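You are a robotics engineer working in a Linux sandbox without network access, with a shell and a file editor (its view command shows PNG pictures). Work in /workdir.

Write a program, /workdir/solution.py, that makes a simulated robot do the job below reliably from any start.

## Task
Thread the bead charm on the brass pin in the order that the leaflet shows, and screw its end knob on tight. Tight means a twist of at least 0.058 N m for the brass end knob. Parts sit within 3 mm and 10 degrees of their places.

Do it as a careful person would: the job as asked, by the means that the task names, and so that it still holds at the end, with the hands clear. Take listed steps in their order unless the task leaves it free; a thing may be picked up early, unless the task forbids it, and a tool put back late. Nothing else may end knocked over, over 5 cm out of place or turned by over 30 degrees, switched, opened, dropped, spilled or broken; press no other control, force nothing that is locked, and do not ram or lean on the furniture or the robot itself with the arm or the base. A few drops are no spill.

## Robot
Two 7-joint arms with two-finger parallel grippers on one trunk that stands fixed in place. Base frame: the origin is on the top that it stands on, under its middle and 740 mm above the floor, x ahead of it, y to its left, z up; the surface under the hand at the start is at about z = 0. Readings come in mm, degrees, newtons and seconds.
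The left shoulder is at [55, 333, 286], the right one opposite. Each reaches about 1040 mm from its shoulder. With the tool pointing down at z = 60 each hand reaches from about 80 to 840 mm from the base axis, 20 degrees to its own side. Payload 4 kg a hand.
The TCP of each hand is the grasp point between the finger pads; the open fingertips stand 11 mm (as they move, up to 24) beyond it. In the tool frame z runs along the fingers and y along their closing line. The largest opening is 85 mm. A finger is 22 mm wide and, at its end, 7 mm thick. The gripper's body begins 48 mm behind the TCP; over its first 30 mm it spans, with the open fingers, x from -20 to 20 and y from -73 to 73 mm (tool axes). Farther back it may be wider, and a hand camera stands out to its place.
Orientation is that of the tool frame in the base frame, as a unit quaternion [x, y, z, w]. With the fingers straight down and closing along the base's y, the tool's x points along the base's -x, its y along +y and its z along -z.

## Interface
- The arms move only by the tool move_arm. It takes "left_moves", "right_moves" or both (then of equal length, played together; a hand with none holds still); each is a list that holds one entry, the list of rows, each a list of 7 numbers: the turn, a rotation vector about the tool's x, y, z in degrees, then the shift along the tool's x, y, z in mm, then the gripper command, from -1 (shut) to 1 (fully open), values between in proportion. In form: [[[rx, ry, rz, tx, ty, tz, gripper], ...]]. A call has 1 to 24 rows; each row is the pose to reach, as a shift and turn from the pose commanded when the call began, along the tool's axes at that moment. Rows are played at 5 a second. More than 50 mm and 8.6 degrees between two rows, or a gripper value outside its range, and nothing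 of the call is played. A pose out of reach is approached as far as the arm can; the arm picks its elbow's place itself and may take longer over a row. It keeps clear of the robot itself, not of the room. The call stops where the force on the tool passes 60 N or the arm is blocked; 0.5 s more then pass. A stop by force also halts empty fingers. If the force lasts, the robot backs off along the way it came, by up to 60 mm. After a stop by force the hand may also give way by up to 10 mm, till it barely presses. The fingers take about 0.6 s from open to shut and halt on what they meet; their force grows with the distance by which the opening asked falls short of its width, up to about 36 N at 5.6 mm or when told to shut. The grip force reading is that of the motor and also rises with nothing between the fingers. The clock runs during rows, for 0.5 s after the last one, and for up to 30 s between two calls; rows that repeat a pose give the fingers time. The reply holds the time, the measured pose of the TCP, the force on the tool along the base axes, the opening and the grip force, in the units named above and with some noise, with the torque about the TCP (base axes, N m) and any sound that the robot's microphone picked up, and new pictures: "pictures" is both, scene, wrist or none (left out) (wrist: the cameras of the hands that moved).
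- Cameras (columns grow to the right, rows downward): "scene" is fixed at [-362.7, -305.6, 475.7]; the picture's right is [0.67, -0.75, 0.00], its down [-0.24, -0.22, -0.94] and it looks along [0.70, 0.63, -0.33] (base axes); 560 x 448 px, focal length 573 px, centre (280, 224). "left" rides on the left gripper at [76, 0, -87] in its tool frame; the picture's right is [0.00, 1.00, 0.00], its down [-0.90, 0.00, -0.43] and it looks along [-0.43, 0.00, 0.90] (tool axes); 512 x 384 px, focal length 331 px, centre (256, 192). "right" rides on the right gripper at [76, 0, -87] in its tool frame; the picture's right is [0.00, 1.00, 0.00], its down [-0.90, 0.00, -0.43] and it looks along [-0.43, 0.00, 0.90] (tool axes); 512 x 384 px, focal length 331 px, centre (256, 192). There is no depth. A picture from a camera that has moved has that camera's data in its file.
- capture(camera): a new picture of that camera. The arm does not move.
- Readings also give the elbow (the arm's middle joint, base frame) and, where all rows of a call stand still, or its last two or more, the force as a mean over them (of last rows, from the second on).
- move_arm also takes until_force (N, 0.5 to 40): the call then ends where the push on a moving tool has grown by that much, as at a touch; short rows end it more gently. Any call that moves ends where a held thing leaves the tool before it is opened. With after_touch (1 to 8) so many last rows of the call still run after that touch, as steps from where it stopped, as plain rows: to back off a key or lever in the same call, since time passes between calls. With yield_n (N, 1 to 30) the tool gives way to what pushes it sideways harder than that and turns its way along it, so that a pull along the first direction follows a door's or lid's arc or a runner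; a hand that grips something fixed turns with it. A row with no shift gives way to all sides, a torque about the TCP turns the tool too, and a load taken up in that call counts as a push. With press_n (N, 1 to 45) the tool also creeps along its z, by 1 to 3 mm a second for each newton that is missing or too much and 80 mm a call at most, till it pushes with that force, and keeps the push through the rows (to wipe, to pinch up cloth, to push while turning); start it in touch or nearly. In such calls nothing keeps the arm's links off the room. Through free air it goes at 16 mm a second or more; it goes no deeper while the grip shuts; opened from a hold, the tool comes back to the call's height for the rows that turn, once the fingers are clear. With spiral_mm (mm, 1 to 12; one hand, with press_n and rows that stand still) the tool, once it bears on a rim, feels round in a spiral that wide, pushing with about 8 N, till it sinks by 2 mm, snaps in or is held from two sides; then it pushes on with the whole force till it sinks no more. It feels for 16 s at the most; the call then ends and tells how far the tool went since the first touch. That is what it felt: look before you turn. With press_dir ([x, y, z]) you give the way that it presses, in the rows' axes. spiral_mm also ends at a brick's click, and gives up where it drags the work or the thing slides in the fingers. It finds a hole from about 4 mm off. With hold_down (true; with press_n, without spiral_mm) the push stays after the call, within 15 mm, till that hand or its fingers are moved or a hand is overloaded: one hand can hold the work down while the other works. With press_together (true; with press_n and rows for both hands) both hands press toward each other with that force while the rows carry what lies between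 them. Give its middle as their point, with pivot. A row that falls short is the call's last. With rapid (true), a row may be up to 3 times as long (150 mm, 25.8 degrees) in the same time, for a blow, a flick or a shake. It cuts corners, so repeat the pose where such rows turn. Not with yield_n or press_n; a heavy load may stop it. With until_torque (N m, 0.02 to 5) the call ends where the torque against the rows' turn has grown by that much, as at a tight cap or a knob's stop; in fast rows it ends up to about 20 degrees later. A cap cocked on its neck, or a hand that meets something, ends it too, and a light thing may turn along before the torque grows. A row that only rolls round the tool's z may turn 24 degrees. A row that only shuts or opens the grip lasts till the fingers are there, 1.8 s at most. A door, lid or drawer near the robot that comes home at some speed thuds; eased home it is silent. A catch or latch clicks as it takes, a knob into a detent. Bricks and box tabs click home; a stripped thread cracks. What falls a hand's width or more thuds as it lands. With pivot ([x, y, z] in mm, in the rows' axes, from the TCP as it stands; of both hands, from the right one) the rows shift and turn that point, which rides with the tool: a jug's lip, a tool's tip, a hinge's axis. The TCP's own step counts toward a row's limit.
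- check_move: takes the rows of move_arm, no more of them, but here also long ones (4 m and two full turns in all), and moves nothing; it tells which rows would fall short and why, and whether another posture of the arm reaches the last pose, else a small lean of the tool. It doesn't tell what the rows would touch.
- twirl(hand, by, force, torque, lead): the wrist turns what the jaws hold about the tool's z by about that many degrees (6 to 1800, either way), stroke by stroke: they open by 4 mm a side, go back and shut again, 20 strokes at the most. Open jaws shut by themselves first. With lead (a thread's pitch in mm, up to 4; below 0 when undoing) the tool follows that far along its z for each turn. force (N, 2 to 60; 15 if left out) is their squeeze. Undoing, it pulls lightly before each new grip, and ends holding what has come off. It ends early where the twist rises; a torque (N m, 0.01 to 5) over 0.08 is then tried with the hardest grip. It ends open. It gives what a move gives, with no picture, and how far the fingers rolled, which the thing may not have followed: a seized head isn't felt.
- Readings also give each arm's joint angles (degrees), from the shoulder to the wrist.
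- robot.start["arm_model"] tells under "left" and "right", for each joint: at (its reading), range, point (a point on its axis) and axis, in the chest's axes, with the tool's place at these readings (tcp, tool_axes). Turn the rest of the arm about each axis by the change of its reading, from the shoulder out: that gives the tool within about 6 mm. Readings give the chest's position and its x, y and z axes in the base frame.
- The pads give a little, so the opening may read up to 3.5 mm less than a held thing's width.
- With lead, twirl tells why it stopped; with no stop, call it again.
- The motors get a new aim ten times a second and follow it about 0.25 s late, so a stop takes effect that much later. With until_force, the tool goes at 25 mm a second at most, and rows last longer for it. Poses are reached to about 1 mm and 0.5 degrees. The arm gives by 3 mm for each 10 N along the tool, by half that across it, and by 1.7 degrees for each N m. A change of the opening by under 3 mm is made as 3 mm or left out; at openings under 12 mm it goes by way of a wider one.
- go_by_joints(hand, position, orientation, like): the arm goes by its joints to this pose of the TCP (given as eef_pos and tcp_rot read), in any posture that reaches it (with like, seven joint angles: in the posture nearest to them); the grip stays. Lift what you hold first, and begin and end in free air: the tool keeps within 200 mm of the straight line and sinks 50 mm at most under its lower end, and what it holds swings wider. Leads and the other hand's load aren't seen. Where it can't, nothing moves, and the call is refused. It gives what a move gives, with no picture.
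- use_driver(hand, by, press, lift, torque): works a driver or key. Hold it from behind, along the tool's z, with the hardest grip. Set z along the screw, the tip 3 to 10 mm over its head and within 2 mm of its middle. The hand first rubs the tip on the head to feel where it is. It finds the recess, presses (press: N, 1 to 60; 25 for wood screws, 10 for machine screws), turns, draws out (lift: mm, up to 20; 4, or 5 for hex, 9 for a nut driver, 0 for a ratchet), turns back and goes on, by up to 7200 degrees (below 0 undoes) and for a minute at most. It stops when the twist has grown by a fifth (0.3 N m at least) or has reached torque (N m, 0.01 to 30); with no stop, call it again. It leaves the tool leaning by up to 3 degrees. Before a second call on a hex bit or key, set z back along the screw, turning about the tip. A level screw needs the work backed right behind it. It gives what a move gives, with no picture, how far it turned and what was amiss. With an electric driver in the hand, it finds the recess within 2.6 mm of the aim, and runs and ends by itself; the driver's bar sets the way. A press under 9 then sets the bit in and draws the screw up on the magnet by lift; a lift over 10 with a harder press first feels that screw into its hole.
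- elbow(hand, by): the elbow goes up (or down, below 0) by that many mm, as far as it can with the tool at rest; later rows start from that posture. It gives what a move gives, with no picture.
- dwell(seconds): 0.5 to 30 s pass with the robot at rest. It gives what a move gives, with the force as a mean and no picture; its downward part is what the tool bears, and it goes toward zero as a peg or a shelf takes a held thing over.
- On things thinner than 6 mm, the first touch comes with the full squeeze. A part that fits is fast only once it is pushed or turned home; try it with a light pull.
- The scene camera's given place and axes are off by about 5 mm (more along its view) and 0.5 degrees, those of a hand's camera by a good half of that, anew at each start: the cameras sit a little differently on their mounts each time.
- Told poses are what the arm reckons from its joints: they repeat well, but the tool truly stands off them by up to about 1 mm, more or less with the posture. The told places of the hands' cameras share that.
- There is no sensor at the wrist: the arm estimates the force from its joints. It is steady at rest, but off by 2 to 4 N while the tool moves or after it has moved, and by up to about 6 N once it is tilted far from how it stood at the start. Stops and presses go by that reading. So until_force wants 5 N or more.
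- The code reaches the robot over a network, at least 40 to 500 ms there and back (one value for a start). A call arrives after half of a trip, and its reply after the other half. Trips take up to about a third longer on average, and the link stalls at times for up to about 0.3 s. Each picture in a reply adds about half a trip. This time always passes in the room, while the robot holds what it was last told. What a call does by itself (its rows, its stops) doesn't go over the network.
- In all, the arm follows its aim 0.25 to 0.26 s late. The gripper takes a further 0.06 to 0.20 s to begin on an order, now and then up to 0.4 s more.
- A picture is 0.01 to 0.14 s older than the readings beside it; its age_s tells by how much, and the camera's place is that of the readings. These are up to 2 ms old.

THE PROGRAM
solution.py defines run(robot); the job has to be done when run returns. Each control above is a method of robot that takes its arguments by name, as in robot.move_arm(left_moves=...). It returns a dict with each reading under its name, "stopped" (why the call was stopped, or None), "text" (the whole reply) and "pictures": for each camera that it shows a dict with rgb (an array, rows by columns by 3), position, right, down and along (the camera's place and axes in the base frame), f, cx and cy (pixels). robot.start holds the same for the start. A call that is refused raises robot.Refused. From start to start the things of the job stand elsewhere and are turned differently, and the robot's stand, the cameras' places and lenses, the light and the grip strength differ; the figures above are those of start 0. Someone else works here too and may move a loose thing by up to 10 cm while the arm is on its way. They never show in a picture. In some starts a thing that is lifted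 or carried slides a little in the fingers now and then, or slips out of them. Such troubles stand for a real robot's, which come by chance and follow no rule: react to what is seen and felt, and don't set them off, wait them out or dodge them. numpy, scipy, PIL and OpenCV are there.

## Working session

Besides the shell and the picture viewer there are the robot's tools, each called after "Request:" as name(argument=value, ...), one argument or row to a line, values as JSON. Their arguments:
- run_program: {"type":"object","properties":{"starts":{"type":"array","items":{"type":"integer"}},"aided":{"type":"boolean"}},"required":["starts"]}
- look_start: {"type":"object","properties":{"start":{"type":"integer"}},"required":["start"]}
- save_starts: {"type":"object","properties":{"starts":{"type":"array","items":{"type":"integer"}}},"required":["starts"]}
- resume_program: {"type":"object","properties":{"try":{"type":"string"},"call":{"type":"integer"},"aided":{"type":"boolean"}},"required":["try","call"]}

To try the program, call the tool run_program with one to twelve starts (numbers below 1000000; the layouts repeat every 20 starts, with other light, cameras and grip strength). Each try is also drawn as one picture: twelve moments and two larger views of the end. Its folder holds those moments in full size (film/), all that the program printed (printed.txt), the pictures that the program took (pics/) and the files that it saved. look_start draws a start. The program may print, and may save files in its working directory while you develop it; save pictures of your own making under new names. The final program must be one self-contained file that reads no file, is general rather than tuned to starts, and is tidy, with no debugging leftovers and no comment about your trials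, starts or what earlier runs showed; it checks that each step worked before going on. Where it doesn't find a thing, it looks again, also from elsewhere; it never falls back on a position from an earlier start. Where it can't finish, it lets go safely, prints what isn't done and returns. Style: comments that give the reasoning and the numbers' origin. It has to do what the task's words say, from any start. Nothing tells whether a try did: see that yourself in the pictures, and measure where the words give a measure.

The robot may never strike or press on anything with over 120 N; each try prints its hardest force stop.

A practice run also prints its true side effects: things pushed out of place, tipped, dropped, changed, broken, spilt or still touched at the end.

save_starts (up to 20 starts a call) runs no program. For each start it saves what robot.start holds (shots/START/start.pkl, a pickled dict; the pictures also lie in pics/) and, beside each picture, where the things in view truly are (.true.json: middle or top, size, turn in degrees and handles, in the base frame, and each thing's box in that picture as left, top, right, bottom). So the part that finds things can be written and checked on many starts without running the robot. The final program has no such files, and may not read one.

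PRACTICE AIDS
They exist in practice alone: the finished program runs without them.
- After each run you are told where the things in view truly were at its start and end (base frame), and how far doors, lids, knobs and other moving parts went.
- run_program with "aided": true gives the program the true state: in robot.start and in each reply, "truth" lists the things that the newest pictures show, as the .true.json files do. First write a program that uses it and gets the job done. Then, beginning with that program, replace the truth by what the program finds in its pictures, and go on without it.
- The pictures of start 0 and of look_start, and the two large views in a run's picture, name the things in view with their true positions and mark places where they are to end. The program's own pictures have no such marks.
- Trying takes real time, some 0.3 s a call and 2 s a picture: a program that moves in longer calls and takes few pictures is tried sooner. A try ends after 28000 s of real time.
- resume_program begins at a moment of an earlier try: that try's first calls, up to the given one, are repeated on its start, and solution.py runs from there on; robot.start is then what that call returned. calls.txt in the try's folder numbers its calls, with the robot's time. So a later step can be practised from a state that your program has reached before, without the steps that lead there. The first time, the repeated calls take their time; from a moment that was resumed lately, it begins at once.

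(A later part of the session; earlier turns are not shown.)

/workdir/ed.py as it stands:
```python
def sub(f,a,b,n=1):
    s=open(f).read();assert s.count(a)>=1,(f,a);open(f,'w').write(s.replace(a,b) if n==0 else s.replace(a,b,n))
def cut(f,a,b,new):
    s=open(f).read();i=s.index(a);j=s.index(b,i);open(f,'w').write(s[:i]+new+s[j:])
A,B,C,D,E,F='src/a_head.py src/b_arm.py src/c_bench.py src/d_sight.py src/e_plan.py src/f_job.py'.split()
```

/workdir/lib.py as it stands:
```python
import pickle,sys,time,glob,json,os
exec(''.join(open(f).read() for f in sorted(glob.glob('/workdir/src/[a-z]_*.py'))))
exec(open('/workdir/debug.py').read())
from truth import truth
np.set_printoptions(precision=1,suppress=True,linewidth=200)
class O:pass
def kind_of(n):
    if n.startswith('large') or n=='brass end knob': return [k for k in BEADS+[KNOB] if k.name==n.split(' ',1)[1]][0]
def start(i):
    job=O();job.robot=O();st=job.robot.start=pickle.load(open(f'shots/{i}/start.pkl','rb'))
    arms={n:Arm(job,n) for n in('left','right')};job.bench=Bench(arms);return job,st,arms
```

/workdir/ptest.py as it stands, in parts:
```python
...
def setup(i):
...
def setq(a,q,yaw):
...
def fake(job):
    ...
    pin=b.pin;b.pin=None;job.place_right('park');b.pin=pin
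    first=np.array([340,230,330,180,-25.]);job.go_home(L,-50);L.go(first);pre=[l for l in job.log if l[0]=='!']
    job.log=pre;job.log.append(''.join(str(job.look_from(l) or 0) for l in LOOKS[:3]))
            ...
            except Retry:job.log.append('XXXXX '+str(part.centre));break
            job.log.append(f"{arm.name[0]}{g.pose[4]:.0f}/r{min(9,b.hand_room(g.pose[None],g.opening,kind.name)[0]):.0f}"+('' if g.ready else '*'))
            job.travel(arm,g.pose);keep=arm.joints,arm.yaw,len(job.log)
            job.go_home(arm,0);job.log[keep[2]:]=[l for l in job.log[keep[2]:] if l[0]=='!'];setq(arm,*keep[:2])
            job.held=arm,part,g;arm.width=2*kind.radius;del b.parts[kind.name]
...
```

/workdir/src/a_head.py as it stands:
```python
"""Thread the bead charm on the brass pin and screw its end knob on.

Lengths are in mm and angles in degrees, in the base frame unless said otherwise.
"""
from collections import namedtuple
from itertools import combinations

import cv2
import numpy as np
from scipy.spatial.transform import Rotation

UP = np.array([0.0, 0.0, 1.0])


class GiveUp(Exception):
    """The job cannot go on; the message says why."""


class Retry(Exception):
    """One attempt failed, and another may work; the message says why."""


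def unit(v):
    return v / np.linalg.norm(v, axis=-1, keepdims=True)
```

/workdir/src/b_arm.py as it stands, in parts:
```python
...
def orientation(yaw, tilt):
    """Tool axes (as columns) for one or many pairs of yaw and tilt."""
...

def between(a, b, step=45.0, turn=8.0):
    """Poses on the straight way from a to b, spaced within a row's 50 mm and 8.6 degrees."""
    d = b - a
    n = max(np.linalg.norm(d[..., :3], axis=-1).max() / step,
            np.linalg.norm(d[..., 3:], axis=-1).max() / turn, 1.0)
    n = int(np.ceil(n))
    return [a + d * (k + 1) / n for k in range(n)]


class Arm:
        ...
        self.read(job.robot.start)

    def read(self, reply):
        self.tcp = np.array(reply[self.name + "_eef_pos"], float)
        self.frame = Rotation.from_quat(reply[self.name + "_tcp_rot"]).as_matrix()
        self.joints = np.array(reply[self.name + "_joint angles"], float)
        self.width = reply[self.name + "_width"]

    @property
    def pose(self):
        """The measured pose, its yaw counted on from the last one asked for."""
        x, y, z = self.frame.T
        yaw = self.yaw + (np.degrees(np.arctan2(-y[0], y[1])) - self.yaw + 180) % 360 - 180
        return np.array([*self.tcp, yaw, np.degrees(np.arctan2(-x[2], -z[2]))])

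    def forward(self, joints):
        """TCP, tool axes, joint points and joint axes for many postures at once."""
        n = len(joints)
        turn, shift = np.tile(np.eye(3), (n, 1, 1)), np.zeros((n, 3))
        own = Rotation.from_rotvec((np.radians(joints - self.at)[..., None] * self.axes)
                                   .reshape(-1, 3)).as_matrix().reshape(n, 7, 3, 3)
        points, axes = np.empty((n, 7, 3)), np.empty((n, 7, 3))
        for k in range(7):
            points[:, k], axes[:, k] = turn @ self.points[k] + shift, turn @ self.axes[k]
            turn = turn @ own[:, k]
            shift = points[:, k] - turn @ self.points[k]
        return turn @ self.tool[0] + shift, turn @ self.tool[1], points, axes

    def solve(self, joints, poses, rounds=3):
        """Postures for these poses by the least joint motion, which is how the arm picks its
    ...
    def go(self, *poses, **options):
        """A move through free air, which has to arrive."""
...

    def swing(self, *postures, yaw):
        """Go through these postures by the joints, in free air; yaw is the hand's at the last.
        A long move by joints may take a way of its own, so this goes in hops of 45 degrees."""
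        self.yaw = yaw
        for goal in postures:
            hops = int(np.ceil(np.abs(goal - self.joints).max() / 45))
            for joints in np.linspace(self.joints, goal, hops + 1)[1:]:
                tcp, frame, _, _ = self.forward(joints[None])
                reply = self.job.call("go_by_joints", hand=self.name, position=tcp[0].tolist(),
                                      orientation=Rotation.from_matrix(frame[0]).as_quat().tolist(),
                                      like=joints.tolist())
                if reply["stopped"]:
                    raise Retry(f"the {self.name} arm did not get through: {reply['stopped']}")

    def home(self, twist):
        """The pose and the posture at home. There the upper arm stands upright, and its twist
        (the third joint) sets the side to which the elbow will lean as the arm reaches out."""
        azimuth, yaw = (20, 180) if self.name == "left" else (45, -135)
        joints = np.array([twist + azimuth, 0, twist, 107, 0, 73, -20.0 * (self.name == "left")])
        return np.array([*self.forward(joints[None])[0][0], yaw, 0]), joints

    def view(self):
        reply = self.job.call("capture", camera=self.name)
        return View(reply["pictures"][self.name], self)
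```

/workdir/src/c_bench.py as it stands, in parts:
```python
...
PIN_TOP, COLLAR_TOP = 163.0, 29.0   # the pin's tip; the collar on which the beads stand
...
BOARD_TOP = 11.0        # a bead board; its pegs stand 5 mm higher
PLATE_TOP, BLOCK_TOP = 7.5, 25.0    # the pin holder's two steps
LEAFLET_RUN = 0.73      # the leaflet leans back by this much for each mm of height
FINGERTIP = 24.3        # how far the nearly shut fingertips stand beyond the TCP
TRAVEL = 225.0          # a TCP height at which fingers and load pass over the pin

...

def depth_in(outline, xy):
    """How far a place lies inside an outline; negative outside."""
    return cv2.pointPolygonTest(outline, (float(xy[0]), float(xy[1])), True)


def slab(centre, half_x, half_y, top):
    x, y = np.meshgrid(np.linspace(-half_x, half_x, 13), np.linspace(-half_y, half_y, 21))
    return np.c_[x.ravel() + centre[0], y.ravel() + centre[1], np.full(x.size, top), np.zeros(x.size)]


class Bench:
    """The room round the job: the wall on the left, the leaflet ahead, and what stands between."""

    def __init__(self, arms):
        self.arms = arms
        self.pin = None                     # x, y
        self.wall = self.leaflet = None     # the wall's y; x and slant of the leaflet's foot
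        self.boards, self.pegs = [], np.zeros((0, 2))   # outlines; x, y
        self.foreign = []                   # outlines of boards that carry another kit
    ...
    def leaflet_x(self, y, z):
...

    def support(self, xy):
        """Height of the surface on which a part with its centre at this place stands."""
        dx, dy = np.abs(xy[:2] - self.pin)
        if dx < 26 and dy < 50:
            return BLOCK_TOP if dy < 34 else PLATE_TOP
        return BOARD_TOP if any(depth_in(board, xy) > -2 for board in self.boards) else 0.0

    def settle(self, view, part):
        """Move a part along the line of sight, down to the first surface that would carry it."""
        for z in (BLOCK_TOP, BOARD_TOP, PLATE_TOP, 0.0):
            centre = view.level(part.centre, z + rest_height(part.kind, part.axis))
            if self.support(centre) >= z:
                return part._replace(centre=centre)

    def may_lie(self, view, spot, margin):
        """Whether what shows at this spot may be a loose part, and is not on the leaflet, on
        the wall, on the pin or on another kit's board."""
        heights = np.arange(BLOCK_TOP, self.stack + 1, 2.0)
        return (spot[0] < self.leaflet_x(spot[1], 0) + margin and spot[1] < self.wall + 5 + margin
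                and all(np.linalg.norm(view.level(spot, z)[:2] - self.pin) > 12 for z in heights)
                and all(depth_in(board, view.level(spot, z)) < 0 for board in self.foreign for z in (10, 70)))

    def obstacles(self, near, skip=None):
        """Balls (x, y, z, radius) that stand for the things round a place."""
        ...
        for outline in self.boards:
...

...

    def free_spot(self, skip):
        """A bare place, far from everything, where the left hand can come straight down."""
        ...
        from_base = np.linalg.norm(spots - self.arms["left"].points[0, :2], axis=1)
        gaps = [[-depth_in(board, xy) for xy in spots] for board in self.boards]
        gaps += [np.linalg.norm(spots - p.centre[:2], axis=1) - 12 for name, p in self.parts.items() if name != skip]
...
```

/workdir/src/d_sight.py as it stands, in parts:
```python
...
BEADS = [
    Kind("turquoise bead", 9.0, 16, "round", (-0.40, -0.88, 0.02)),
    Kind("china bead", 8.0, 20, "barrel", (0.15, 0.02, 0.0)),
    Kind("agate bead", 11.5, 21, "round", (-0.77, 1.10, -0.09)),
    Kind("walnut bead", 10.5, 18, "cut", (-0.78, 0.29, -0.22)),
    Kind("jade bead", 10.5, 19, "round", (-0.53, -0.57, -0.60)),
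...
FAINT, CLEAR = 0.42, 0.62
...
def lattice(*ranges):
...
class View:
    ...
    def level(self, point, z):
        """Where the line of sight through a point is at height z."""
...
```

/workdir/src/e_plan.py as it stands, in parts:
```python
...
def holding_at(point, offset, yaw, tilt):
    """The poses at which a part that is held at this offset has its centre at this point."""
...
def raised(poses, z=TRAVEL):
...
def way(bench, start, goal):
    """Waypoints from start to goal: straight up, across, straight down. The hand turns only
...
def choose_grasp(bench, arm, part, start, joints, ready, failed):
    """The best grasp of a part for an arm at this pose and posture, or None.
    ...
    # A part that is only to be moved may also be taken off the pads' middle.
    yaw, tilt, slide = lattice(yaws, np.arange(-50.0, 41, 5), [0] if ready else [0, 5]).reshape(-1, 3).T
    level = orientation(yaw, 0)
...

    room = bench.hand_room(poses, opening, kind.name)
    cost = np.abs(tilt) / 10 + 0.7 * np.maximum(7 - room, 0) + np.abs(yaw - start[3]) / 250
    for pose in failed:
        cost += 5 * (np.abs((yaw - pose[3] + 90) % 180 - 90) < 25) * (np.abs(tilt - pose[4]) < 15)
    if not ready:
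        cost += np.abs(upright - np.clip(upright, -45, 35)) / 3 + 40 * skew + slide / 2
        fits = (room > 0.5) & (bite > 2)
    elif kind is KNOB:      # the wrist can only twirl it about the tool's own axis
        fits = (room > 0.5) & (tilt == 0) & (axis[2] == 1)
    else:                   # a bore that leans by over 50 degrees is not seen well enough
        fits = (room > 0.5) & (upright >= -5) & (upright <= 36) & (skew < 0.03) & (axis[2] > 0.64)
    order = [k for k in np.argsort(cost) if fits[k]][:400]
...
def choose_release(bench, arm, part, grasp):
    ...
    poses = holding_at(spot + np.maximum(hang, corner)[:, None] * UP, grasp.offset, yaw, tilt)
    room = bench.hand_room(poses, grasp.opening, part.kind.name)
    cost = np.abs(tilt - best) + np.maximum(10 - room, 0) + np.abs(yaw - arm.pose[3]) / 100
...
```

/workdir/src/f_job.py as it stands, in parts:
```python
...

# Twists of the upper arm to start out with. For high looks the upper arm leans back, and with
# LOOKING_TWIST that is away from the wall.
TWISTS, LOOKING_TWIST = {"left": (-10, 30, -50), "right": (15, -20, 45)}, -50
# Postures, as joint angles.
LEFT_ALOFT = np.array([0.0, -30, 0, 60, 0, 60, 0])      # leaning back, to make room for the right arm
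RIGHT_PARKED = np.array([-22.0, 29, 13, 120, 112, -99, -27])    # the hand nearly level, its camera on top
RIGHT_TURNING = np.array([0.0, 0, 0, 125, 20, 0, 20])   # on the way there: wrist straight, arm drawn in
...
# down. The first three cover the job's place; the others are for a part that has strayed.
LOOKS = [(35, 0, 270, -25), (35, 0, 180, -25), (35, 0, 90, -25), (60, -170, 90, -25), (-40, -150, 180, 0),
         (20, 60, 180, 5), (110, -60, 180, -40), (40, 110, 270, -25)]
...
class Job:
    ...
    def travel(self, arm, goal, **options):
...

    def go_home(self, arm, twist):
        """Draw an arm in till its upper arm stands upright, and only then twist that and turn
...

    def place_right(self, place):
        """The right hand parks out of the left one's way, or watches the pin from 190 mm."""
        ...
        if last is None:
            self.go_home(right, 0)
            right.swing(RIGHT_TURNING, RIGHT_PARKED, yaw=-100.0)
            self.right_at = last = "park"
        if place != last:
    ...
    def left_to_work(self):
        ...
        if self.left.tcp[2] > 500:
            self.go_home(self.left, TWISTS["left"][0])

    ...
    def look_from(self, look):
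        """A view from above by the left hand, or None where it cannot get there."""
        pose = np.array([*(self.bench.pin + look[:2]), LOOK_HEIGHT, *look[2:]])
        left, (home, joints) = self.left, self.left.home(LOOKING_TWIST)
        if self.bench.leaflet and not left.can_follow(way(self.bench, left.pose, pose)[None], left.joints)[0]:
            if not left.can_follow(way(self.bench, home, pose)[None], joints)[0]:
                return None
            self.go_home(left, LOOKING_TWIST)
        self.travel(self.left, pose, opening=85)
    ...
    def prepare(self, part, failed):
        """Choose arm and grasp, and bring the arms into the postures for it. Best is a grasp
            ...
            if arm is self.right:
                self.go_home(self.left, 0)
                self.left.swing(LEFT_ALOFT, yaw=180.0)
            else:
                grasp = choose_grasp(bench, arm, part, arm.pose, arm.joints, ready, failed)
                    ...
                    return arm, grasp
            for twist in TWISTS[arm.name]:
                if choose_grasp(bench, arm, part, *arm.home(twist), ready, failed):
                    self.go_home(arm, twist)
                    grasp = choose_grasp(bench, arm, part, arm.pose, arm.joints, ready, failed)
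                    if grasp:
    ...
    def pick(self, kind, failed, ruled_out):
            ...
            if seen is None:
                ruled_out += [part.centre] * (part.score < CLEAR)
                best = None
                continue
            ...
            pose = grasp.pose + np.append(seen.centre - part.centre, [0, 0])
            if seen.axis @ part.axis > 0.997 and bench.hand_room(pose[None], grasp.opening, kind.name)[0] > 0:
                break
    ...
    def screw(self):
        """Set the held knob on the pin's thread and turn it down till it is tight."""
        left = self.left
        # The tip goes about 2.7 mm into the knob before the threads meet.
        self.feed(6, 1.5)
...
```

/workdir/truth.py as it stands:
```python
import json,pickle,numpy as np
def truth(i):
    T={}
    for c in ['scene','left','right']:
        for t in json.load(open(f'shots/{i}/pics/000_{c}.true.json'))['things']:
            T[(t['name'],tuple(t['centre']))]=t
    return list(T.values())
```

```bash
cd /workdir && cp -r src src_015 && python3 - <<'E'
from ed import *
# --- solids
cut(C,'def slab(','class Bench:','''def beside(outline, points):
    """How far points lie outside a rectangle's sides, seen from above; negative inside."""
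    sides = np.diff(outline[:3], axis=0)
    along = np.abs((points[..., :2] - outline.mean(0)) @ unit(sides).T)
    return (along - np.linalg.norm(sides, axis=1) / 2).max(-1)


def hand_corners(poses, opening):
    """The corners of the hand's boxes in these poses; the first 32 are those of the fingers."""
    corners = np.array([lattice(*zip(low, high)).reshape(-1, 3) * [1, side, 1]
                        for low, high in hand_boxes(opening) for side in (-1, 1)]).reshape(-1, 3)
    return poses[:, None, :3] + corners @ orientation(poses[:, 3], poses[:, 4]).transpose(0, 2, 1)


''')
cut(C,'def depth_in(','def beside(','')
cut(C,'    def support(self','    def settle(','''    def solids(self):
        """The boards and the holder's two steps, as (outline, top)."""
        steps = [(cv2.boxPoints((tuple(self.pin), sides, 0)), top)
                 for sides, top in (((48, 67), BLOCK_TOP), ((48, 97), PLATE_TOP))]
        return steps + [(board, BOARD_TOP) for board in self.boards]

    def support(self, spot):
        """Height of the surface on which a part with its centre at this place stands."""
        return max([top for outline, top in self.solids() if beside(outline, spot) < 1.5], default=0.0)

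''')
sub(C,"all(depth_in(board, view.level(spot, z)) < 0 for board","all(beside(board, view.level(spot, z)) > 0 for board")
cut(C,'    def obstacles(self','    def free_spot(','''    def obstacles(self, part, solids):
        """Balls (x, y, z, radius) that stand for the things round a part."""
        z = np.arange(BLOCK_TOP, PIN_TOP + 1, 4.0)
        balls = [np.c_[np.tile(self.pin, (len(z), 1)), z, np.where(z < self.stack, 13.0, 4.0)],
                 [[self.pin[0], self.pin[1] + dy, PLATE_TOP - 1, 4.0] for dy in (-41, 41)],     # screws
                 np.c_[self.pegs, np.tile([BOARD_TOP + 3.5, 2.0], (len(self.pegs), 1))],
                 # The hand comes straight down, so the room under a part is of no use to it.
                 [[*(p.centre - down * UP), p.kind.radius + 1] for p in self.parts.values()
                  for down in (0, 8) if p.kind is not part.kind]]
        for outline, top in solids:         # their top edges and their upright ones
            for a, b in zip(outline, np.roll(outline, 1, 0)):
                edge = np.linspace(a, b, int(np.linalg.norm(b - a) / 3) + 2)
                balls.append(np.c_[edge, np.tile([top, 0.0], (len(edge), 1))])
                balls.append([[*a, z, 0.0] for z in np.arange(0, top, 3)])
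        for outline in self.foreign:        # whatever stands there is taken as 90 mm high
            spots = lattice(*[np.arange(a, b, 15) for a, b in zip(outline.min(0), outline.max(0))])
            balls.append([[*xy, 70.0, 20.0] for xy in spots[beside(outline, spots) < -30]])
        balls = np.concatenate([np.reshape(b, (-1, 4)) for b in balls])
        # Only the fingers come down to low things; tall ones count within the camera's sweep.
        near = np.linalg.norm(balls[:, :2] - part.centre[:2], axis=1) < np.where(balls[:, 2] > 20, 200, 80)
        # The robot's own feet: the two arms' columns, and the trunk with its plate.
        feet = [[*arm.points[0, :2], z, 58.0] for arm in self.arms.values() for z in range(0, 330, 30)]
        return np.r_[balls[near], feet, [[x, 0, z, 55.0] for x in (0, 45) for z in (30, 80)]]

    def plane_room(self, corners):
        """The least gap from the hand to the wall, the leaflet and, its fingers apart, the boards."""
        x, y, z = corners.transpose(2, 0, 1)
        gap = np.minimum(self.wall - y, (self.leaflet_x(y, z) - x) / np.hypot(1, LEAFLET_RUN))
        return np.minimum(gap.min(1), z[:, 32:].min(1) - BOARD_TOP)

    def hand_room(self, poses, opening, part):
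        """The least gap between the hand and anything else, for many poses round a part."""
        solids = [(outline, top) for outline, top in self.solids() if top > self.support(part.centre)]
        corners = hand_corners(poses, opening)
        room = self.plane_room(corners)
        for outline, top in solids:
            room = np.minimum(room, np.maximum(beside(outline, corners), corners[..., 2] - top).min(1))
        balls = self.obstacles(part, solids).astype(np.float32)
        local = np.float32((balls[None, :, :3] - poses[:, None, :3]) @ orientation(poses[:, 3], poses[:, 4]))
        local[..., 1] = np.abs(local[..., 1])
        for low, high in np.float32(hand_boxes(opening)):
            out = np.maximum(low - local, local - high)
            gap = np.linalg.norm(np.maximum(out, 0), axis=2) + np.minimum(out.max(2), 0)
            room = np.minimum(room, (gap - balls[:, 3]).min(1))
        return room

    def arm_room(self, poses, points, name):
        """The least gap of an arm, its links as balls of 60 mm, to the room and the robot."""
        def chain(p, tcp, frames):
            t = np.linspace(0, 1, 5)[:, None]
            links = [p[:, a, None] * (1 - t) + p[:, b, None] * t for a, b in ((2, 3), (3, 5), (5, 6))]
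            hand = np.array([[0, 0, -20], [0, 0, -80], [50, 0, -110]]) @ frames.transpose(0, 2, 1)
            return np.concatenate(links + [tcp[:, None] + hand], 1)

        def apart(these, those):
            return np.linalg.norm(these[:, :, None] - those, axis=3).min((1, 2))

        other = self.arms["right" if name == "left" else "left"]
        tcp, frames, joints, _ = other.forward(other.joints[None])
        own = chain(points, poses[:, :3], orientation(poses[:, 3], poses[:, 4]))
        # Near the mast the arm would dodge with its elbow, which could send that into the wall.
        # The elbow's foretold place is good to about 20 mm, the wrist's is exact.
        return np.minimum.reduce([apart(own, np.r_[chain(joints, tcp, frames)[0], joints[0, :2]]) - 125,
                                  apart(own, MAST) - 145,
                                  self.wall - points[:, 3, 1] - 80, self.wall - own[:, :-3, 1].max(1) - 62,
                                  self.plane_room(hand_corners(poses, 24))])

''')
sub(C,"gaps = [[-depth_in(board, xy) for xy in spots] for board in self.boards]","gaps = [beside(board, spots) for board in self.boards]")
sub(C,"TRAVEL = 225.0 ","MAST = np.linspace([0, 0, 100], [-200, 0, 660], 12)     # points on the robot's own mast\nTRAVEL = 225.0 ")
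# --- plan
sub(E,"[0] if ready else [0, 5])","[0] if ready else [0, 4, 8])")
sub(E,"room = bench.hand_room(poses, opening, kind.name)","room = bench.hand_room(poses, opening, part)")
cut(E,"    for pose in failed:","    if not ready:","""    failures = sum((np.abs((yaw - pose[3] + 90) % 180 - 90) < 25) & (np.abs(tilt - pose[4]) < 15)
                   for pose in failed)
    cost, fits = cost + 5 * failures, (room > 0.5) & (failures < 2)
""")
sub(E,"fits = (room > 0.5) & (bite > 2)","fits &= bite > 2")
sub(E,"fits = (room > 0.5) & (tilt == 0)","fits &= (tilt == 0)")
sub(E,"fits = (room > 0.5) & (upright >= -5)","fits &= (upright >= -5)")
sub(E,"room = bench.hand_room(poses, grasp.opening, part.kind.name)","room = bench.hand_room(poses, grasp.opening, part._replace(centre=spot))")
sub(F,"bench.hand_room(pose[None], grasp.opening, kind.name)[0] > 0","bench.hand_room(pose[None], grasp.opening, seen)[0] > 0")
sub(F,"""                ruled_out += [part.centre] * (part.score < CLEAR)
""","""                if part.score < CLEAR:
                    ruled_out.append(part.centre)
""")
# --- homes
cut(B,"    def home(self","    def view(",'''    def home(self, twist, lean):
        """A drawn-in pose and posture, the hand pointing down. The upper arm leans forward or
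        back by lean, and its twist (the third joint) sets to which side it does."""
        azimuth, yaw, roll = (20, 180, -20) if self.name == "left" else (45, -135, 0)
        like = np.array([[twist + azimuth, lean, twist, 107 - lean * (lean > 0), 0, 73, roll]], float)
        pose = np.array([[*self.forward(like)[0][0], yaw, 0]])
        return pose[0], self.solve(like, pose, 8)[0][0]

''')
E
python3 - <<'E'
from lib import *
job,st,arms=start(0)
for n,tw in (('left',[(-10,15),(30,15),(-50,15),(-50,-20),(0,0)]),('right',[(15,15),(-20,15),(45,15),(0,0)])):
    for t in tw:
        p,q=arms[n].home(*t);print(n,t,p,q,arms[n].forward(q[None])[2][0,3])
E
```

```text
left (-10, 15) [443.3 191.5 293.  180.    0. ] [ 12.   15.1 -10.   91.8   2.7  73.3 -22.4] [167.5 312.7 692.4]
left (30, 15) [445.8 177.2 302.8 180.    0. ] [ 43.9  16.   30.   90.2  -8.2  76.  -12.9] [150.3 251.7 689.4]
left (-50, 15) [437.7 203.  330.  180.    0. ] [-16.7  17.9 -47.9  87.1  13.4  80.9 -31.9] [177.8 373.1 687.6]
left (-50, -20) [316.7 216.  366.7 180.    0. ] [-30.1  -5.1 -47.8  98.5  -3.8  84.9 -17.2] [ 19.8 315.3 704.6]
left (0, 0) [342.  225.7 305.2 180.    0. ] [ 20.   0.  -0. 107.   0.  73. -20.] [ 61.9 334.9 706.6]
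right (15, 15) [ 347.5  -34.3  293.4 -135.     0. ] [57.1 15.2 15.1 91.6 -4.1 73.7  3.6] [ 125.6 -238.9  691.3]
right (-20, 15) [ 349.2  -45.7  298.2 -135.     0. ] [ 29.1  15.5 -20.   91.2   5.4  74.3  -4.9] [ 159.  -281.6  691.9]
right (45, 15) [ 341.3  -23.   318.3 -135.     0. ] [ 79.7  17.4  44.3  88.  -12.3  79.6  10.5] [  90.4 -203.5  686. ]
right (0, 0) [ 271.6 -116.4  305.2 -135.     0. ] [ 45.   0.   0. 107.  -0.  73.  -0.] [  63.8 -333.9  706.6]
```

```bash
cd /workdir && python3 - <<'E'
from ed import *
cut(B,"    def home(self","    def view(",'''    def view(''')
sub(B,"    def view(    def view(","    def view(")
cut(B,"    @property\n    def pose(self)","    def forward(",'''    @property
    def pose(self):
        """The measured pose, its yaw counted on from the last one asked for."""
        return pose_of(self.tcp, self.frame, self.yaw)

    def pose_in(self, joints):
        """The pose in a posture with the hand pointing down; its yaw counts on with the wrist."""
        tcp, frame, _, _ = self.forward(joints[None])
        return pose_of(tcp[0], frame[0], (180 if self.name == "left" else -135) - joints[6])

''')
sub(B,"def between(",'''def pose_of(tcp, frame, near):
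    """The pose for a TCP and tool axes, with the yaw that lies within half a turn of near."""
    x, y, z = frame.T
    yaw = near + (np.degrees(np.arctan2(-y[0], y[1])) - near + 180) % 360 - 180
    return np.array([*tcp, yaw, np.degrees(np.arctan2(-x[2], -z[2]))])


def between(''')
cut(F,"# Twists of the upper arm","LEFT_ALOFT",'''# Postures, as joint angles. An arm starts out from one of its homes: drawn in, the hand pointing
# down, and the elbow ahead, to the right or to the left, where it will stay as the arm reaches out.
HOMES = {"left": np.array([[12.0, 15, -10, 92, 3, 73, -22], [44, 16, 30, 90, -8, 76, -13],
                           [-17, 18, -48, 87, 13, 81, -32]]),
         "right": np.array([[57.0, 15, 15, 92, -4, 74, 4], [29, 16, -20, 91, 5, 74, -5],
                            [80, 17, 44, 88, -12, 80, 10]])}
LEFT_LOOKING = np.array([-35.0, -20, -45, 121, -13, 73, -4])    # leaning back, away from the wall
''')
cut(F,"    def go_home(","    def place_right(",'''    def go_home(self, arm, *postures):
        """Take an arm to other postures. It is drawn in till its upper arm stands upright, and
        only then is that twisted and the hand turned: there both are well clear of everything."""
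        def upright(joints):
            twist, azimuth = np.clip(joints[2], -135, 135), 20 if arm is self.left else 45
            return np.array([twist + azimuth, 0, twist, 107, 0, 73, joints[6]])

        if arm is self.right and self.right_at:
            self.place_right("park")
            self.right_at, drawn_in = None, RIGHT_TURNING
        else:
            if arm.tcp[2] < TRAVEL - 5:
                arm.go(*way(self.bench, arm.pose, arm.pose)[1:3])
            drawn_in = upright(arm.joints)
        arm.swing(drawn_in, upright(postures[0]), *postures)

''')
sub(F,"""            self.go_home(right, 0)
            right.swing(RIGHT_TURNING, RIGHT_PARKED, yaw=-100.0)
""","""            self.go_home(right, RIGHT_TURNING, RIGHT_PARKED)
""")
sub(F,'self.go_home(self.left, TWISTS["left"][0])','self.go_home(self.left, HOMES["left"][0])')
sub(F,"        left, (home, joints) = self.left, self.left.home(LOOKING_TWIST)\n","        left = self.left\n")
sub(F,"way(self.bench, home, pose)[None], joints)[0]","way(self.bench, left.pose_in(LEFT_LOOKING), pose)[None], LEFT_LOOKING)[0]")
sub(F,"self.go_home(left, LOOKING_TWIST)","self.go_home(left, LEFT_LOOKING)",0)
sub(F,"""                self.go_home(self.left, 0)
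                self.left.swing(LEFT_ALOFT, yaw=180.0)
""","""                self.go_home(self.left, LEFT_ALOFT)
""")
sub(F,"""            for twist in TWISTS[arm.name]:
                if choose_grasp(bench, arm, part, *arm.home(twist), ready, failed):
                    self.go_home(arm, twist)
""","""            for home in HOMES[arm.name]:
                if choose_grasp(bench, arm, part, arm.pose_in(home), home, ready, failed):
                    self.go_home(arm, home)
""")
sub(B,'''    def swing(self, *postures, yaw):
        """Go through these postures by the joints, in free air; yaw is the hand's at the last.
        A long move by joints may take a way of its own, so this goes in hops of 45 degrees."""
        self.yaw = yaw
''','''    def swing(self, *postures):
        """Go through these postures by the joints, in free air. A long move by joints may take
        a way of its own, so this goes in hops of 45 degrees."""
        self.yaw = self.pose_in(postures[-1])[3]
''')
sub(B,"            hops = int(np.ceil(np.abs(goal - self.joints).max() / 45))\n","            hops = int(np.ceil(np.abs(goal - self.joints).max() / 45 - 0.05))\n")
s=open('ptest.py').read()
s=s.replace("job.go_home(L,-50)","job.go_home(L,LEFT_LOOKING)").replace("job.go_home(arm,0)","job.go_home(arm,HOMES[arm.name][0])").replace("g.opening,kind.name)","g.opening,part)")
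open('ptest.py','w').write(s)
E
python3 - <<'E'
from lib import *
job,st,arms=start(0)
for n,qs in (('left',[*HOMES['left'],LEFT_LOOKING,np.array([-35.0, -20, -45, 121, -13, 55, -4]),LEFT_ALOFT]),('right',[*HOMES['right'],RIGHT_PARKED,RIGHT_TURNING])):
    for q in qs:
        t,f,p,_=arms[n].forward(q[None]);print(n,q,arms[n].pose_in(q),'roll',np.degrees(np.arcsin(f[0,2,1])).round(1),p[0,3])
L=arms['left']
for like in ([-35.0, -20, -45, 121, -13, 55, -4],[-35.0, -20, -45, 121, -13, 73, -4]):
  q=np.array(like);p=L.pose_in(q);p[3]=180;print(p,L.solve(q[None],p[None],8)[0])
E
```

```text
left [ 12.  15. -10.  92.   3.  73. -22.] [444.1 192.5 292.7 179.5  -0.3] roll -0.2 [166.7 312.8 692.6]
left [ 44.  16.  30.  90.  -8.  76. -13.] [446.8 176.9 304.  180.   -0.2] roll -0.1 [150.  251.6 689.5]
left [-17.  18. -48.  87.  13.  81. -32.] [437.3 202.8 330.2 180.4   0.2] roll 0.4 [177.9 373.8 687.5]
left [-35. -20. -45. 121. -13.  73.  -4.] [240.5 230.4 281.8 179.5  -1. ] roll -1.4 [-65.5 250.9 679.7]
left [-35. -20. -45. 121. -13.  55.  -4.] [335.5 222.4 298.5 179.2 -19. ] roll -0.2 [-65.5 250.9 679.7]
left [  0. -30.   0.  60.   0.  60.   0.] [316.3 328.4 922.4 180.  -90. ] roll 0.0 [-150.4  335.3  650.3]
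right [57. 15. 15. 92. -4. 74.  4.] [ 344.7  -37.9  292.8 -134.6    0.5] roll -0.0 [ 124.9 -240.4  691.8]
right [ 29.  16. -20.  91.   5.  74.  -5.] [ 349.7  -42.3  295.3 -135.3    0.1] roll -0.6 [ 162.4 -279.9  690.9]
right [ 80.  17.  44.  88. -12.  80.  10.] [ 337.1  -22.7  320.5 -134.9    0.2] roll -0.1 [  89.2 -206.   686.9]
right [-22.  29.  13. 120. 112. -99. -27.] [ 424.3 -220.8  336.7  -99.8  -80.8] roll -0.4 [ 248.3 -412.1  653.1]
right [  0.   0.   0. 125.  20.   0.  20.] [ 571.  -328.6  348.7 -154.3  -47.6] roll 31.8 [  60.  -335.4  706.6]
[335.5 222.4 298.5 180.  -19. ] [[-35.3 -20.1 -45.2 121.  -13.1  55.1  -4.6]]
[240.5 230.4 281.8 180.   -1. ] [[-34.6 -20.  -43.1 121.4 -14.   72.9  -2.8]]
```

```bash
cd /workdir && python3 - <<'E'
from lib import *
job,st,arms=start(0)
L=arms['left']
q=np.array([-35.0, -20, -45, 121, -13, 55, -4]);p=np.array([340,230,330,180,-25.]);q=L.solve(q[None],p[None],10)[0];print(q,L.forward(q)[2][0,3])
E
sed -i 's/^LEFT_LOOKING = .*/LEFT_LOOKING = np.array([-35.0, -21, -45, 118, -13, 53, -5])    # leaning back, away from the wall/' src/f_job.py
(python3 ptest.py 0 1 2 3 4 5 6 7 8 9 > v/p0.txt 2>&1 &  python3 ptest.py 10 11 12 13 14 15 16 17 18 19 > v/p1.txt 2>&1; wait); cat v/p0.txt v/p1.txt
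```

```text
[[-32.  -25.6 -37.6 120.5 -15.4  55.6  -0.2]] [-100.5  237.5  663.8]
[0] release [197.7 -45.6  28.4 190.   40. ]
0 111 | tur l5/r9 | chi sl sl sl sl sl l20/r9 | aga l0/r9 | wal l40/r1* l0/r9 | jad l10/r6 | amb l20/r9 | obs l20/r9 | end l0/r9 sl sl sl sl sl   11111111 9s
1 111 | tur l0/r7 | chi l20/r9 | aga l0/r9 | wal l0/r8 | jad l0/r9 | amb l25/r9 | obs sl sl sl sl l25/r2 | end l0/r9 sl sl sl sl sl   11111111 6s
[0] release [424.8 303.   29.3   0.   20. ]
2 111 | tur sl sl sl sl sl sr sr sr sr sr sr r20/r7* sr sr sr sr sr sr sr sr sr sl sl sl l0/r9 | chi l0/r9 | aga l0/r9 | wal l0/r9 | jad l0/r9 | amb l0/r9 | obs l10/r5 | end l0/r9 sl sl sl   11111111 12s
[0] release [399.6 373.2  29.  150.   15. ]
3 111 | tur l0/r9 | chi l0/r9 | aga l0/r9 | wal l20/r9 | jad l0/r9 | amb l25/r4 | obs l0/r9 | end l15/r9* l0/r9 sl sl sl sl   11111111 7s
[0] release [304.7 -45.3  29.2 200.   30. ]
[0] release [293.8 -43.4  27.5 150.  -11.5]
4 011 | tur l0/r9 | chi l0/r9 | aga l30/r7* l0/r9 | wal l0/r9 | jad l15/r1* l0/r9 | amb sl sl sl sl sl l20/r1 | obs l0/r8 | end l0/r9 sl sl sl sl sl sl   11111111 8s
[0] release [370.  202.7  29.3 270.   20. ]
5 111 | tur l5/r9 | chi l15/r8 | aga l-5/r4 | wal l15/r9 | jad l25/r1 | amb l25/r9 | obs l0/r9 | end l20/r2* l0/r9 sl sl sl sl sl sl sl   11111111 7s
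[0] release [387.6 373.   28.5 180.   10. ]
6 sl sl sl sl sl sl sl 111 | tur l35/r1 | chi l25/r3 !handwall5 | aga l20/r9 | wal l15/r9 | jad l0/r8 | amb l0/r9 | obs l10/r3* l0/r9 | end l0/r9 sl sl sl   11111111 8s
7 111 | tur l0/r9 | chi l0/r9 | aga l20/r7 | wal l15/r9 | jad l0/r9 | amb l0/r7 | obs l20/r6 | end l0/r9 sl sl sl sl sl   11111111 6s
8 !handwall15 111 | tur l0/r9 | chi l10/r6 | aga l0/r9 | wal l0/r9 | jad l0/r9 | amb l0/r9 | obs sl sl sl sl l20/r9 | end l0/r9 sl sl sl sl sl sl sl   11111111 8s
9 111 | tur l10/r5 | chi l0/r9 | aga l15/r7 | wal l0/r7 | jad l0/r9 | amb l0/r9 | obs l0/r8 | end l0/r9 sl sl sl sl sl   11111111 5s
[0] release [197.2 -47.   29.4 180.   25. ]
10 !handwall11 111 | tur l0/r9 | chi sl sl sl sl sl l5/r4 | aga l0/r9 | wal l0/r9 | jad l25/r9 | amb l0/r9 | obs l0/r9 | end l25/r1* l0/r9 sl sl sl sl sl   11111111 7s
11 111 | tur l0/r9 | chi l30/r2 | aga l0/r7 | wal l0/r9 | jad l25/r9 | amb l0/r9 | obs l0/r9 | end l0/r9 sl sl sl sl sl   11111111 6s
[0] release [189.3 -47.2  28.5  20.  -10. ]
12 111 | tur l0/r8 | chi l0/r9 | aga l0/r9 | wal l0/r9 | jad l0/r9 | amb l0/r9 | obs l0/r9 | end l-10/r7* l0/r9 sl sl sl sl sl   11111111 7s
13 111 | tur l10/r9 | chi l0/r9 | aga l0/r9 | wal l35/r9 | jad l0/r8 | amb l0/r9 | obs l0/r7 | end l0/r9   11111111 5s
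[0] release [403.2 283.   27.6 180.   -7.4]
14 111 | tur l0/r9 | chi sl sl sl sl sl l35/r5 | aga l0/r9 | wal l0/r8 | jad l30/r6* l0/r9 | amb l0/r9 | obs l25/r1 | end l0/r8 sl sl sl sl sl   11111111 7s
15 !handwall1 111 | tur l0/r7 | chi l25/r9 | aga l15/r9 | wal l0/r9 | jad l0/r9 | amb l0/r9 | obs l10/r4 | end sl sl sl sl l0/r9 sl sl sl sl sl   11111111 5s
[0] release [391.2 163.7  29.3 210.   20. ]
16 011 | tur l0/r9 | chi l0/r9 | aga l0/r9 | wal l20/r7* l0/r9 | jad l5/r9 | amb l0/r9 | obs l0/r9 | end l0/r7 sl sl sl sl sl sl sl sl   11111111 8s
[0] release [379.9 202.6  27.9 260.    5. ]
17 111 | tur l15/r9 | chi l0/r9 | aga l0/r9 | wal l0/r8 | jad l30/r9 | amb l0/r9 | obs l5/r9 | end l5/r9* l0/r9 sl sl sl sl sl sl sl   11111111 6s
[0] release [419.6 293.2  27.9 150.    5. ]
18 !handwall7 111 | tur l20/r9 | chi sl sl sl sl l20/r8 | aga l0/r7 | wal l0/r9 | jad l0/r8 | amb l0/r9 | obs sl sl sl sl sl l20/r8 | end l5/r9* l0/r9 sl sl sl sl sl   11111111 10s
[0] release [419.3 -36.9  28.5 170.   10. ]
19 111 | tur l0/r9 | chi l0/r9 | aga l0/r9 | wal l20/r9 | jad l0/r9 | amb l10/r7 | obs l25/r9 | end l10/r6* l0/r9 sl sl sl sl sl   11111111 9s
```

```bash
cd /workdir && cat > stest.py <<'E'
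from ptest import *
def margins(job,a,q):
    b=job.bench;t,f,p,_=a.forward(q);poses=np.array([pose_of(t[k],f[k],0) for k in range(len(q))])
    s=np.linspace(0,1,8)[:,None];ch=np.concatenate([p[:,i,None]*(1-s)+p[:,j,None]*s for i,j in((2,3),(3,5),(5,6))],1)
    c=np.array([lattice(*zip(lo*[1,0,1]-hi*[0,1,0],hi)).reshape(-1,3) for lo,hi in hand_boxes(85)]).reshape(-1,3)
    x,y,z=(f@c.T+t[:,:,None]).transpose(1,0,2)
    lim=np.minimum(q-a.limits[:,0],a.limits[:,1]-q)
    return dict(elb=b.wall-p[:,3,1],hw=b.wall-y.max(1),z=z.min(1),mast=np.linalg.norm(ch[:,:,None]-MAST,axis=3).min((1,2)),lim=np.delete(lim,3,1).min(1),j4=145-q[:,3],sing=np.where(np.abs(q[:,1])<10,np.abs(np.cos(np.radians(q[:,2])))*100,100))
import ptest
if __name__=='__main__':
  for i in map(int,sys.argv[1:]):
    job=setup(i);b=job.bench;fake(job);L=job.left;L.view=lambda:1;Q=[L.joints];q0=L.joints
    ptest.watch=lambda job,a:Q.append(a.joints) if a is L else None
    ptest.hop=lambda job,a,q:Q.extend(np.linspace(a.joints,q,8)) if a is L else None
    lf=b.leaflet;b.leaflet=None
    job.place_right('park');job.go_home(L,LEFT_LOOKING);m=margins(job,L,np.array(Q));s=f"{i} {b.pin} {q0.round()} hw0 {m['hw'][0]:.0f} "+' '.join(f'{k}{v.min():.0f}' for k,v in m.items() if k in('elb','hw','z','mast'))
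    Q.clear();L.go(np.array([340,230,330,180,-25.]))
    for l in LOOKS[:3]:job.look_from(l)
    m=margins(job,L,np.array(Q));print(s,'|',' '.join(f'{k}{v.min():.0f}' for k,v in m.items()),L.joints.round())
E
python3 stest.py $(seq 0 19)
```

```text
0 [320. 183.] [ -62.  -30.  -34.  113.  -16.   92. -149.] hw0 61 elb112 hw57 z281 mast202 | elb112 hw78 z303 mast146 lim20 j424 sing97 [ -6.  -0.  -9. 108. -26.  73.  95.]
1 [320. 233.] [ -70.  -32.  -43.  124.  -21.   81. -145.] hw0 118 elb162 hw117 z259 mast202 | elb162 hw78 z303 mast158 lim25 j424 sing100 [ -5.  -0.   2. 108. -26.  77. 104.]
2 [320. 233.] [ -72.  -33.  -35.  110.  -18.   98. -141.] hw0 112 elb162 hw103 z281 mast197 | elb162 hw78 z303 mast158 lim25 j424 sing100 [ -5.  -0.   2. 108. -26.  77. 104.]
3 [320. 233.] [  56.   38.  116.   96.  -34.  101. -121.] hw0 30 elb161 hw30 z281 mast279 | elb162 hw78 z303 mast158 lim25 j424 sing100 [ -5.  -0.   2. 108. -26.  77. 104.]
4 [270. 183.] [ -96.  -27.  -60.  109.  -23.   86. -139.] hw0 25 elb112 hw25 z281 mast279 | elb94 hw78 z303 mast105 lim18 j422 sing99 [ 13.  -8.   8. 115. -25.  72.  93.]
5 [320. 383.] [  13.   12.   42.   89.   -8.   82. -151.] hw0 103 elb311 hw103 z281 mast279 | elb295 hw78 z303 mast204 lim30 j423 sing97 [-20.   6.  13. 101. -22.  87. 128.]
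6 [270. 283.] [ -28.   -3.   -7.   98.   -0.   84. -159.] hw0 33 elb211 hw33 z281 mast279 | elb189 hw78 z303 mast139 lim30 j419 sing85 [ 17.  -8.  32. 114. -20.  80. 109.]
7 [320. 183.] [ -70.  -33.  -31.  108.  -17.  100. -140.] hw0 55 elb111 hw44 z281 mast196 | elb112 hw78 z303 mast146 lim20 j424 sing97 [ -6.  -0.  -9. 108. -26.  73.  95.]
8 [320. 283.] [  23.   14.   54.   91.  -11.   82. -148.] hw0 4 elb211 hw4 z281 mast279 | elb211 hw78 z303 mast171 lim31 j423 sing99 [ -7.   1.   9. 107. -24.  81. 112.]
9 [320. 183.] [ -77.  -34.  -50.  118.  -25.   86. -146.] hw0 91 elb112 hw88 z276 mast204 | elb112 hw78 z303 mast146 lim20 j425 sing97 [ -6.  -0.  -9. 108. -26.  73.  95.]
10 [320. 183.] [ -93.  -26.  -53.  114.  -20.   82. -134.] hw0 0 elb112 hw0 z281 mast279 | elb112 hw78 z303 mast146 lim20 j424 sing97 [ -6.  -0.  -9. 108. -26.  73.  95.]
11 [320. 183.] [ -68.  -32.  -31.  107.  -16.  101. -142.] hw0 55 elb111 hw45 z281 mast196 | elb112 hw78 z303 mast146 lim20 j424 sing97 [ -6.  -0.  -9. 108. -26.  73.  95.]
12 [320. 183.] [-108.  -35.  -52.   99.  -28.  103. -125.] hw0 21 elb112 hw21 z281 mast271 | elb112 hw78 z303 mast146 lim20 j424 sing97 [ -6.  -0.  -9. 108. -26.  73.  95.]
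13 [320. 233.] [-105.  -33.  -51.  115.  -25.   88. -120.] hw0 43 elb163 hw43 z281 mast272 | elb162 hw78 z303 mast158 lim25 j424 sing100 [ -5.  -0.   2. 108. -26.  77. 104.]
14 [320. 183.] [ -96.  -27.  -57.  109.  -22.   87. -137.] hw0 18 elb112 hw18 z281 mast279 | elb112 hw78 z303 mast146 lim20 j424 sing97 [ -6.  -0.  -9. 108. -26.  73.  95.]
15 [320. 183.] [ -93.  -27.  -44.  103.  -18.   97. -130.] hw0 -10 elb112 hw-10 z281 mast278 | elb112 hw78 z303 mast146 lim20 j424 sing97 [ -6.  -0.  -9. 108. -26.  73.  95.]
16 [270. 233.] [  -2.    1.   10.   98.   -0.   82. -168.] hw0 17 elb161 hw17 z281 mast279 | elb139 hw78 z303 mast119 lim24 j420 sing93 [ 16.  -8.  21. 115. -23.  76. 101.]
17 [320. 383.] [   5.   14.   32.   87.   -8.   80. -153.] hw0 101 elb311 hw101 z281 mast279 | elb295 hw78 z303 mast204 lim30 j423 sing97 [-20.   6.  13. 101. -22.  87. 128.]
18 [320. 183.] [ -70.  -18.  -40.  106.  -12.   88. -148.] hw0 -3 elb112 hw-3 z281 mast279 | elb112 hw78 z303 mast146 lim20 j424 sing97 [ -6.  -0.  -9. 108. -26.  73.  95.]
19 [320. 183.] [-111.  -40.  -55.  111.  -32.   94. -119.] hw0 21 elb112 hw21 z281 mast262 | elb112 hw78 z303 mast146 lim20 j424 sing97 [ -6.  -0.  -8. 108. -26.  73.  95.]
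```

```bash
cd /workdir && cat > s2.py <<'E'
from stest import *
import itertools
job=setup(0);b=job.bench;fake(job);L=job.left;L.view=lambda:1;Q=[]
ptest.watch=lambda job,a:Q.append(a.joints) if a is L else None
b.leaflet=None
first=np.array([340,230,330,180,-25.])
for j1,j3 in((-50,-60),(-35,-45),(-22,-30),(-10,-18),(0,-8)):
  q0=L.solve(np.array([[j1,-21,j3,118,-13,53,-5.]]),first[None],10)[0][0]
  for dx in (35,55):
    for order in ((270,180,90),(180,90,270),(90,180,270)):
        ms=[]
        for pin in itertools.product((267,323),(180,233,283,386)):
            b.pin=np.array(pin,float);b.wall=pin[1]+264;setq(L,q0,180);Q.clear()
            for y in order:job.look_from((dx,0,y,-25))
            ms.append({k:v.min() for k,v in margins(job,L,np.array(Q)).items()})
        print(q0.round(),dx,order,' '.join(f'{k}{min(m[k] for m in ms):.0f}' for k in ms[0]))
E
python3 s2.py
```

```text
[-35. -27. -39. 121. -18.  56.   3.] 35 (270, 180, 90) elb97 hw78 z303 mast91 lim16 j419 sing80
[-35. -27. -39. 121. -18.  56.   3.] 35 (180, 90, 270) elb103 hw78 z303 mast97 lim17 j419 sing79
[-35. -27. -39. 121. -18.  56.   3.] 35 (90, 180, 270) elb108 hw67 z303 mast88 lim15 j419 sing7
[-35. -27. -39. 121. -18.  56.   3.] 55 (270, 180, 90) elb101 hw78 z303 mast108 lim17 j420 sing89
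[-35. -27. -39. 121. -18.  56.   3.] 55 (180, 90, 270) elb102 hw78 z303 mast118 lim19 j420 sing1
[-35. -27. -39. 121. -18.  56.   3.] 55 (90, 180, 270) elb106 hw67 z303 mast113 lim18 j420 sing23
[-31. -25. -37. 121. -15.  55.  -1.] 35 (270, 180, 90) elb89 hw78 z303 mast102 lim18 j419 sing73
[-31. -25. -37. 121. -15.  55.  -1.] 35 (180, 90, 270) elb96 hw78 z303 mast107 lim19 j419 sing10
[-31. -25. -37. 121. -15.  55.  -1.] 35 (90, 180, 270) elb103 hw67 z303 mast95 lim17 j419 sing21
[-31. -25. -37. 121. -15.  55.  -1.] 55 (270, 180, 90) elb102 hw78 z303 mast117 lim19 j420 sing86
[-31. -25. -37. 121. -15.  55.  -1.] 55 (180, 90, 270) elb103 hw78 z303 mast129 lim20 j420 sing31
[-31. -25. -37. 121. -15.  55.  -1.] 55 (90, 180, 270) elb83 hw67 z303 mast125 lim16 j420 sing16
[-23. -23. -34. 121. -10.  54.  -8.] 35 (270, 180, 90) elb71 hw78 z303 mast128 lim21 j419 sing53
[-23. -23. -34. 121. -10.  54.  -8.] 35 (180, 90, 270) elb80 hw78 z303 mast135 lim22 j419 sing41
[-23. -23. -34. 121. -10.  54.  -8.] 35 (90, 180, 270) elb90 hw67 z303 mast118 lim20 j419 sing6
[-23. -23. -34. 121. -10.  54.  -8.] 55 (270, 180, 90) elb88 hw78 z303 mast145 lim22 j420 sing74
[-23. -23. -34. 121. -10.  54.  -8.] 55 (180, 90, 270) elb93 hw78 z303 mast161 lim23 j420 sing5
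[-23. -23. -34. 121. -10.  54.  -8.] 55 (90, 180, 270) elb95 hw67 z303 mast155 lim18 j420 sing36
[-14. -21. -30. 121.  -4.  53. -14.] 35 (270, 180, 90) elb-63 hw78 z303 mast171 lim-2 j419 sing4
[-14. -21. -30. 121.  -4.  53. -14.] 35 (180, 90, 270) elb62 hw78 z303 mast172 lim17 j419 sing1
[-14. -21. -30. 121.  -4.  53. -14.] 35 (90, 180, 270) elb72 hw67 z303 mast149 lim18 j419 sing27
[-14. -21. -30. 121.  -4.  53. -14.] 55 (270, 180, 90) elb-61 hw78 z303 mast188 lim2 j420 sing11
[-14. -21. -30. 121.  -4.  53. -14.] 55 (180, 90, 270) elb78 hw78 z303 mast203 lim17 j420 sing33
[-14. -21. -30. 121.  -4.  53. -14.] 55 (90, 180, 270) elb80 hw67 z303 mast196 lim20 j420 sing40
[ -6. -20. -25. 121.   0.  53. -20.] 35 (270, 180, 90) elb-146 hw78 z303 mast223 lim5 j419 sing3
[ -6. -20. -25. 121.   0.  53. -20.] 35 (180, 90, 270) elb46 hw78 z303 mast213 lim18 j419 sing44
[ -6. -20. -25. 121.   0.  53. -20.] 35 (90, 180, 270) elb55 hw67 z303 mast181 lim20 j419 sing48
[ -6. -20. -25. 121.   0.  53. -20.] 55 (270, 180, 90) elb-150 hw78 z303 mast238 lim16 j420 sing1
[ -6. -20. -25. 121.   0.  53. -20.] 55 (180, 90, 270) elb64 hw78 z303 mast245 lim18 j420 sing2
[ -6. -20. -25. 121.   0.  53. -20.] 55 (90, 180, 270) elb65 hw67 z303 mast238 lim-10 j419 sing4
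```

```bash
cd /workdir && python3 - <<'E'
from ed import *
sub(F,"[-35.0, -21, -45, 118, -13, 53, -5]","[-23.0, -23, -34, 121, -10, 54, -8]")
sub(F,"[(35, 0, 270, -25), (35, 0, 180, -25), (35, 0, 90, -25),","[(60, 0, 270, -25), (60, 0, 180, -25), (60, 0, 90, -25),")
E
python3 stest.py 0 1 4 5 6 8 16 | cut -d'|' -f2; cat > why4.py <<'E'
from stest import *
i=6
job=setup(i);b=job.bench;fake(job);L=job.left;L.view=lambda:1
pin=b.pin;b.pin=None;job.place_right('park');b.pin=pin
job.go_home(L,LEFT_LOOKING)
for l in LOOKS[:3]:job.look_from(l)
for kind in BEADS[:2]:
    part=b.parts[kind.name];arm,g=job.prepare(part,[]);job.travel(arm,g.pose);print(g,arm.joints,b.wall)
    keep=arm.joints,arm.yaw
    arm.go(*way(b,arm.pose,arm.pose)[1:3]);print(arm.pose,arm.joints)
    Q=[];ptest.hop=lambda job,a,q:Q.extend(np.linspace(a.joints,q,8))
    job.go_home(arm,HOMES['left'][0]);print(margins(job,L,np.array(Q))['hw'].round());setq(arm,*keep)
    job.travel(L,holding_at(np.append(b.pin,190),g.offset,270,g.upright));L.go(raised(L.pose))
E
python3 why4.py
```

```text
 elb108 hw78 z303 mast193 lim23 j424 sing94 [ -9.   3. -12. 105. -26.  73.  95.]
 elb159 hw78 z303 mast206 lim29 j424 sing99 [ -8.   3.  -1. 105. -26.  77. 103.]
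 elb96 hw78 z303 mast154 lim23 j424 sing99 [ 13.  -4.   9. 112. -26.  72.  94.]
 elb285 hw78 z303 mast254 lim30 j423 sing99 [-23.   9.   8.  98. -22.  87. 125.]
 elb194 hw78 z303 mast187 lim33 j421 sing86 [ 15.  -4.  31. 111. -23.  80. 111.]
 elb206 hw78 z303 mast221 lim34 j424 sing100 [-10.   4.   5. 103. -25.  80. 111.]
 elb142 hw78 z303 mast170 lim28 j422 sing93 [ 15.  -5.  21. 112. -24.  76. 102.]
Grasp(pose=array([187. , 299.1,  27.9, 100. ,  35. ]), opening=27.0, offset=array([ 6.5,  0. , 19.8]), upright=np.float64(35.0), ready=True) [ 44.7  43.5 -10.2 141.7  39.8  34.9 -14.8] 547.0
[187.  299.1 225.  100.   35. ] [ 30.9   6.7 -23.2 129.8  17.3  77.2  16.4]
[217. 231. 238. 243. 247. 248. 246. 241. 241. 238. 236. 235. 234. 234. 235. 236. 236. 240. 245. 250. 255. 260. 265. 270.]
Grasp(pose=array([243.1, 357.1,  28.4, 250. ,  25. ]), opening=25.0, offset=array([ 4.8,  0. , 18.1]), upright=np.float64(25.0), ready=True) [-23.9  37.1  13.  139.8 -42.5  32.9   7.5] 547.0
[243.1 357.1 225.  250.   25. ] [ -9.6   3.8  25.6 126.1 -16.2  72.3 -26.5]
[  5.  16.  28.  42.  58.  75.  93. 110. 110. 128. 148. 168. 189. 204. 220. 238. 238. 237. 237. 236. 236. 236. 236. 236. 236. 240. 245. 250. 255. 260. 265. 270.]
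```

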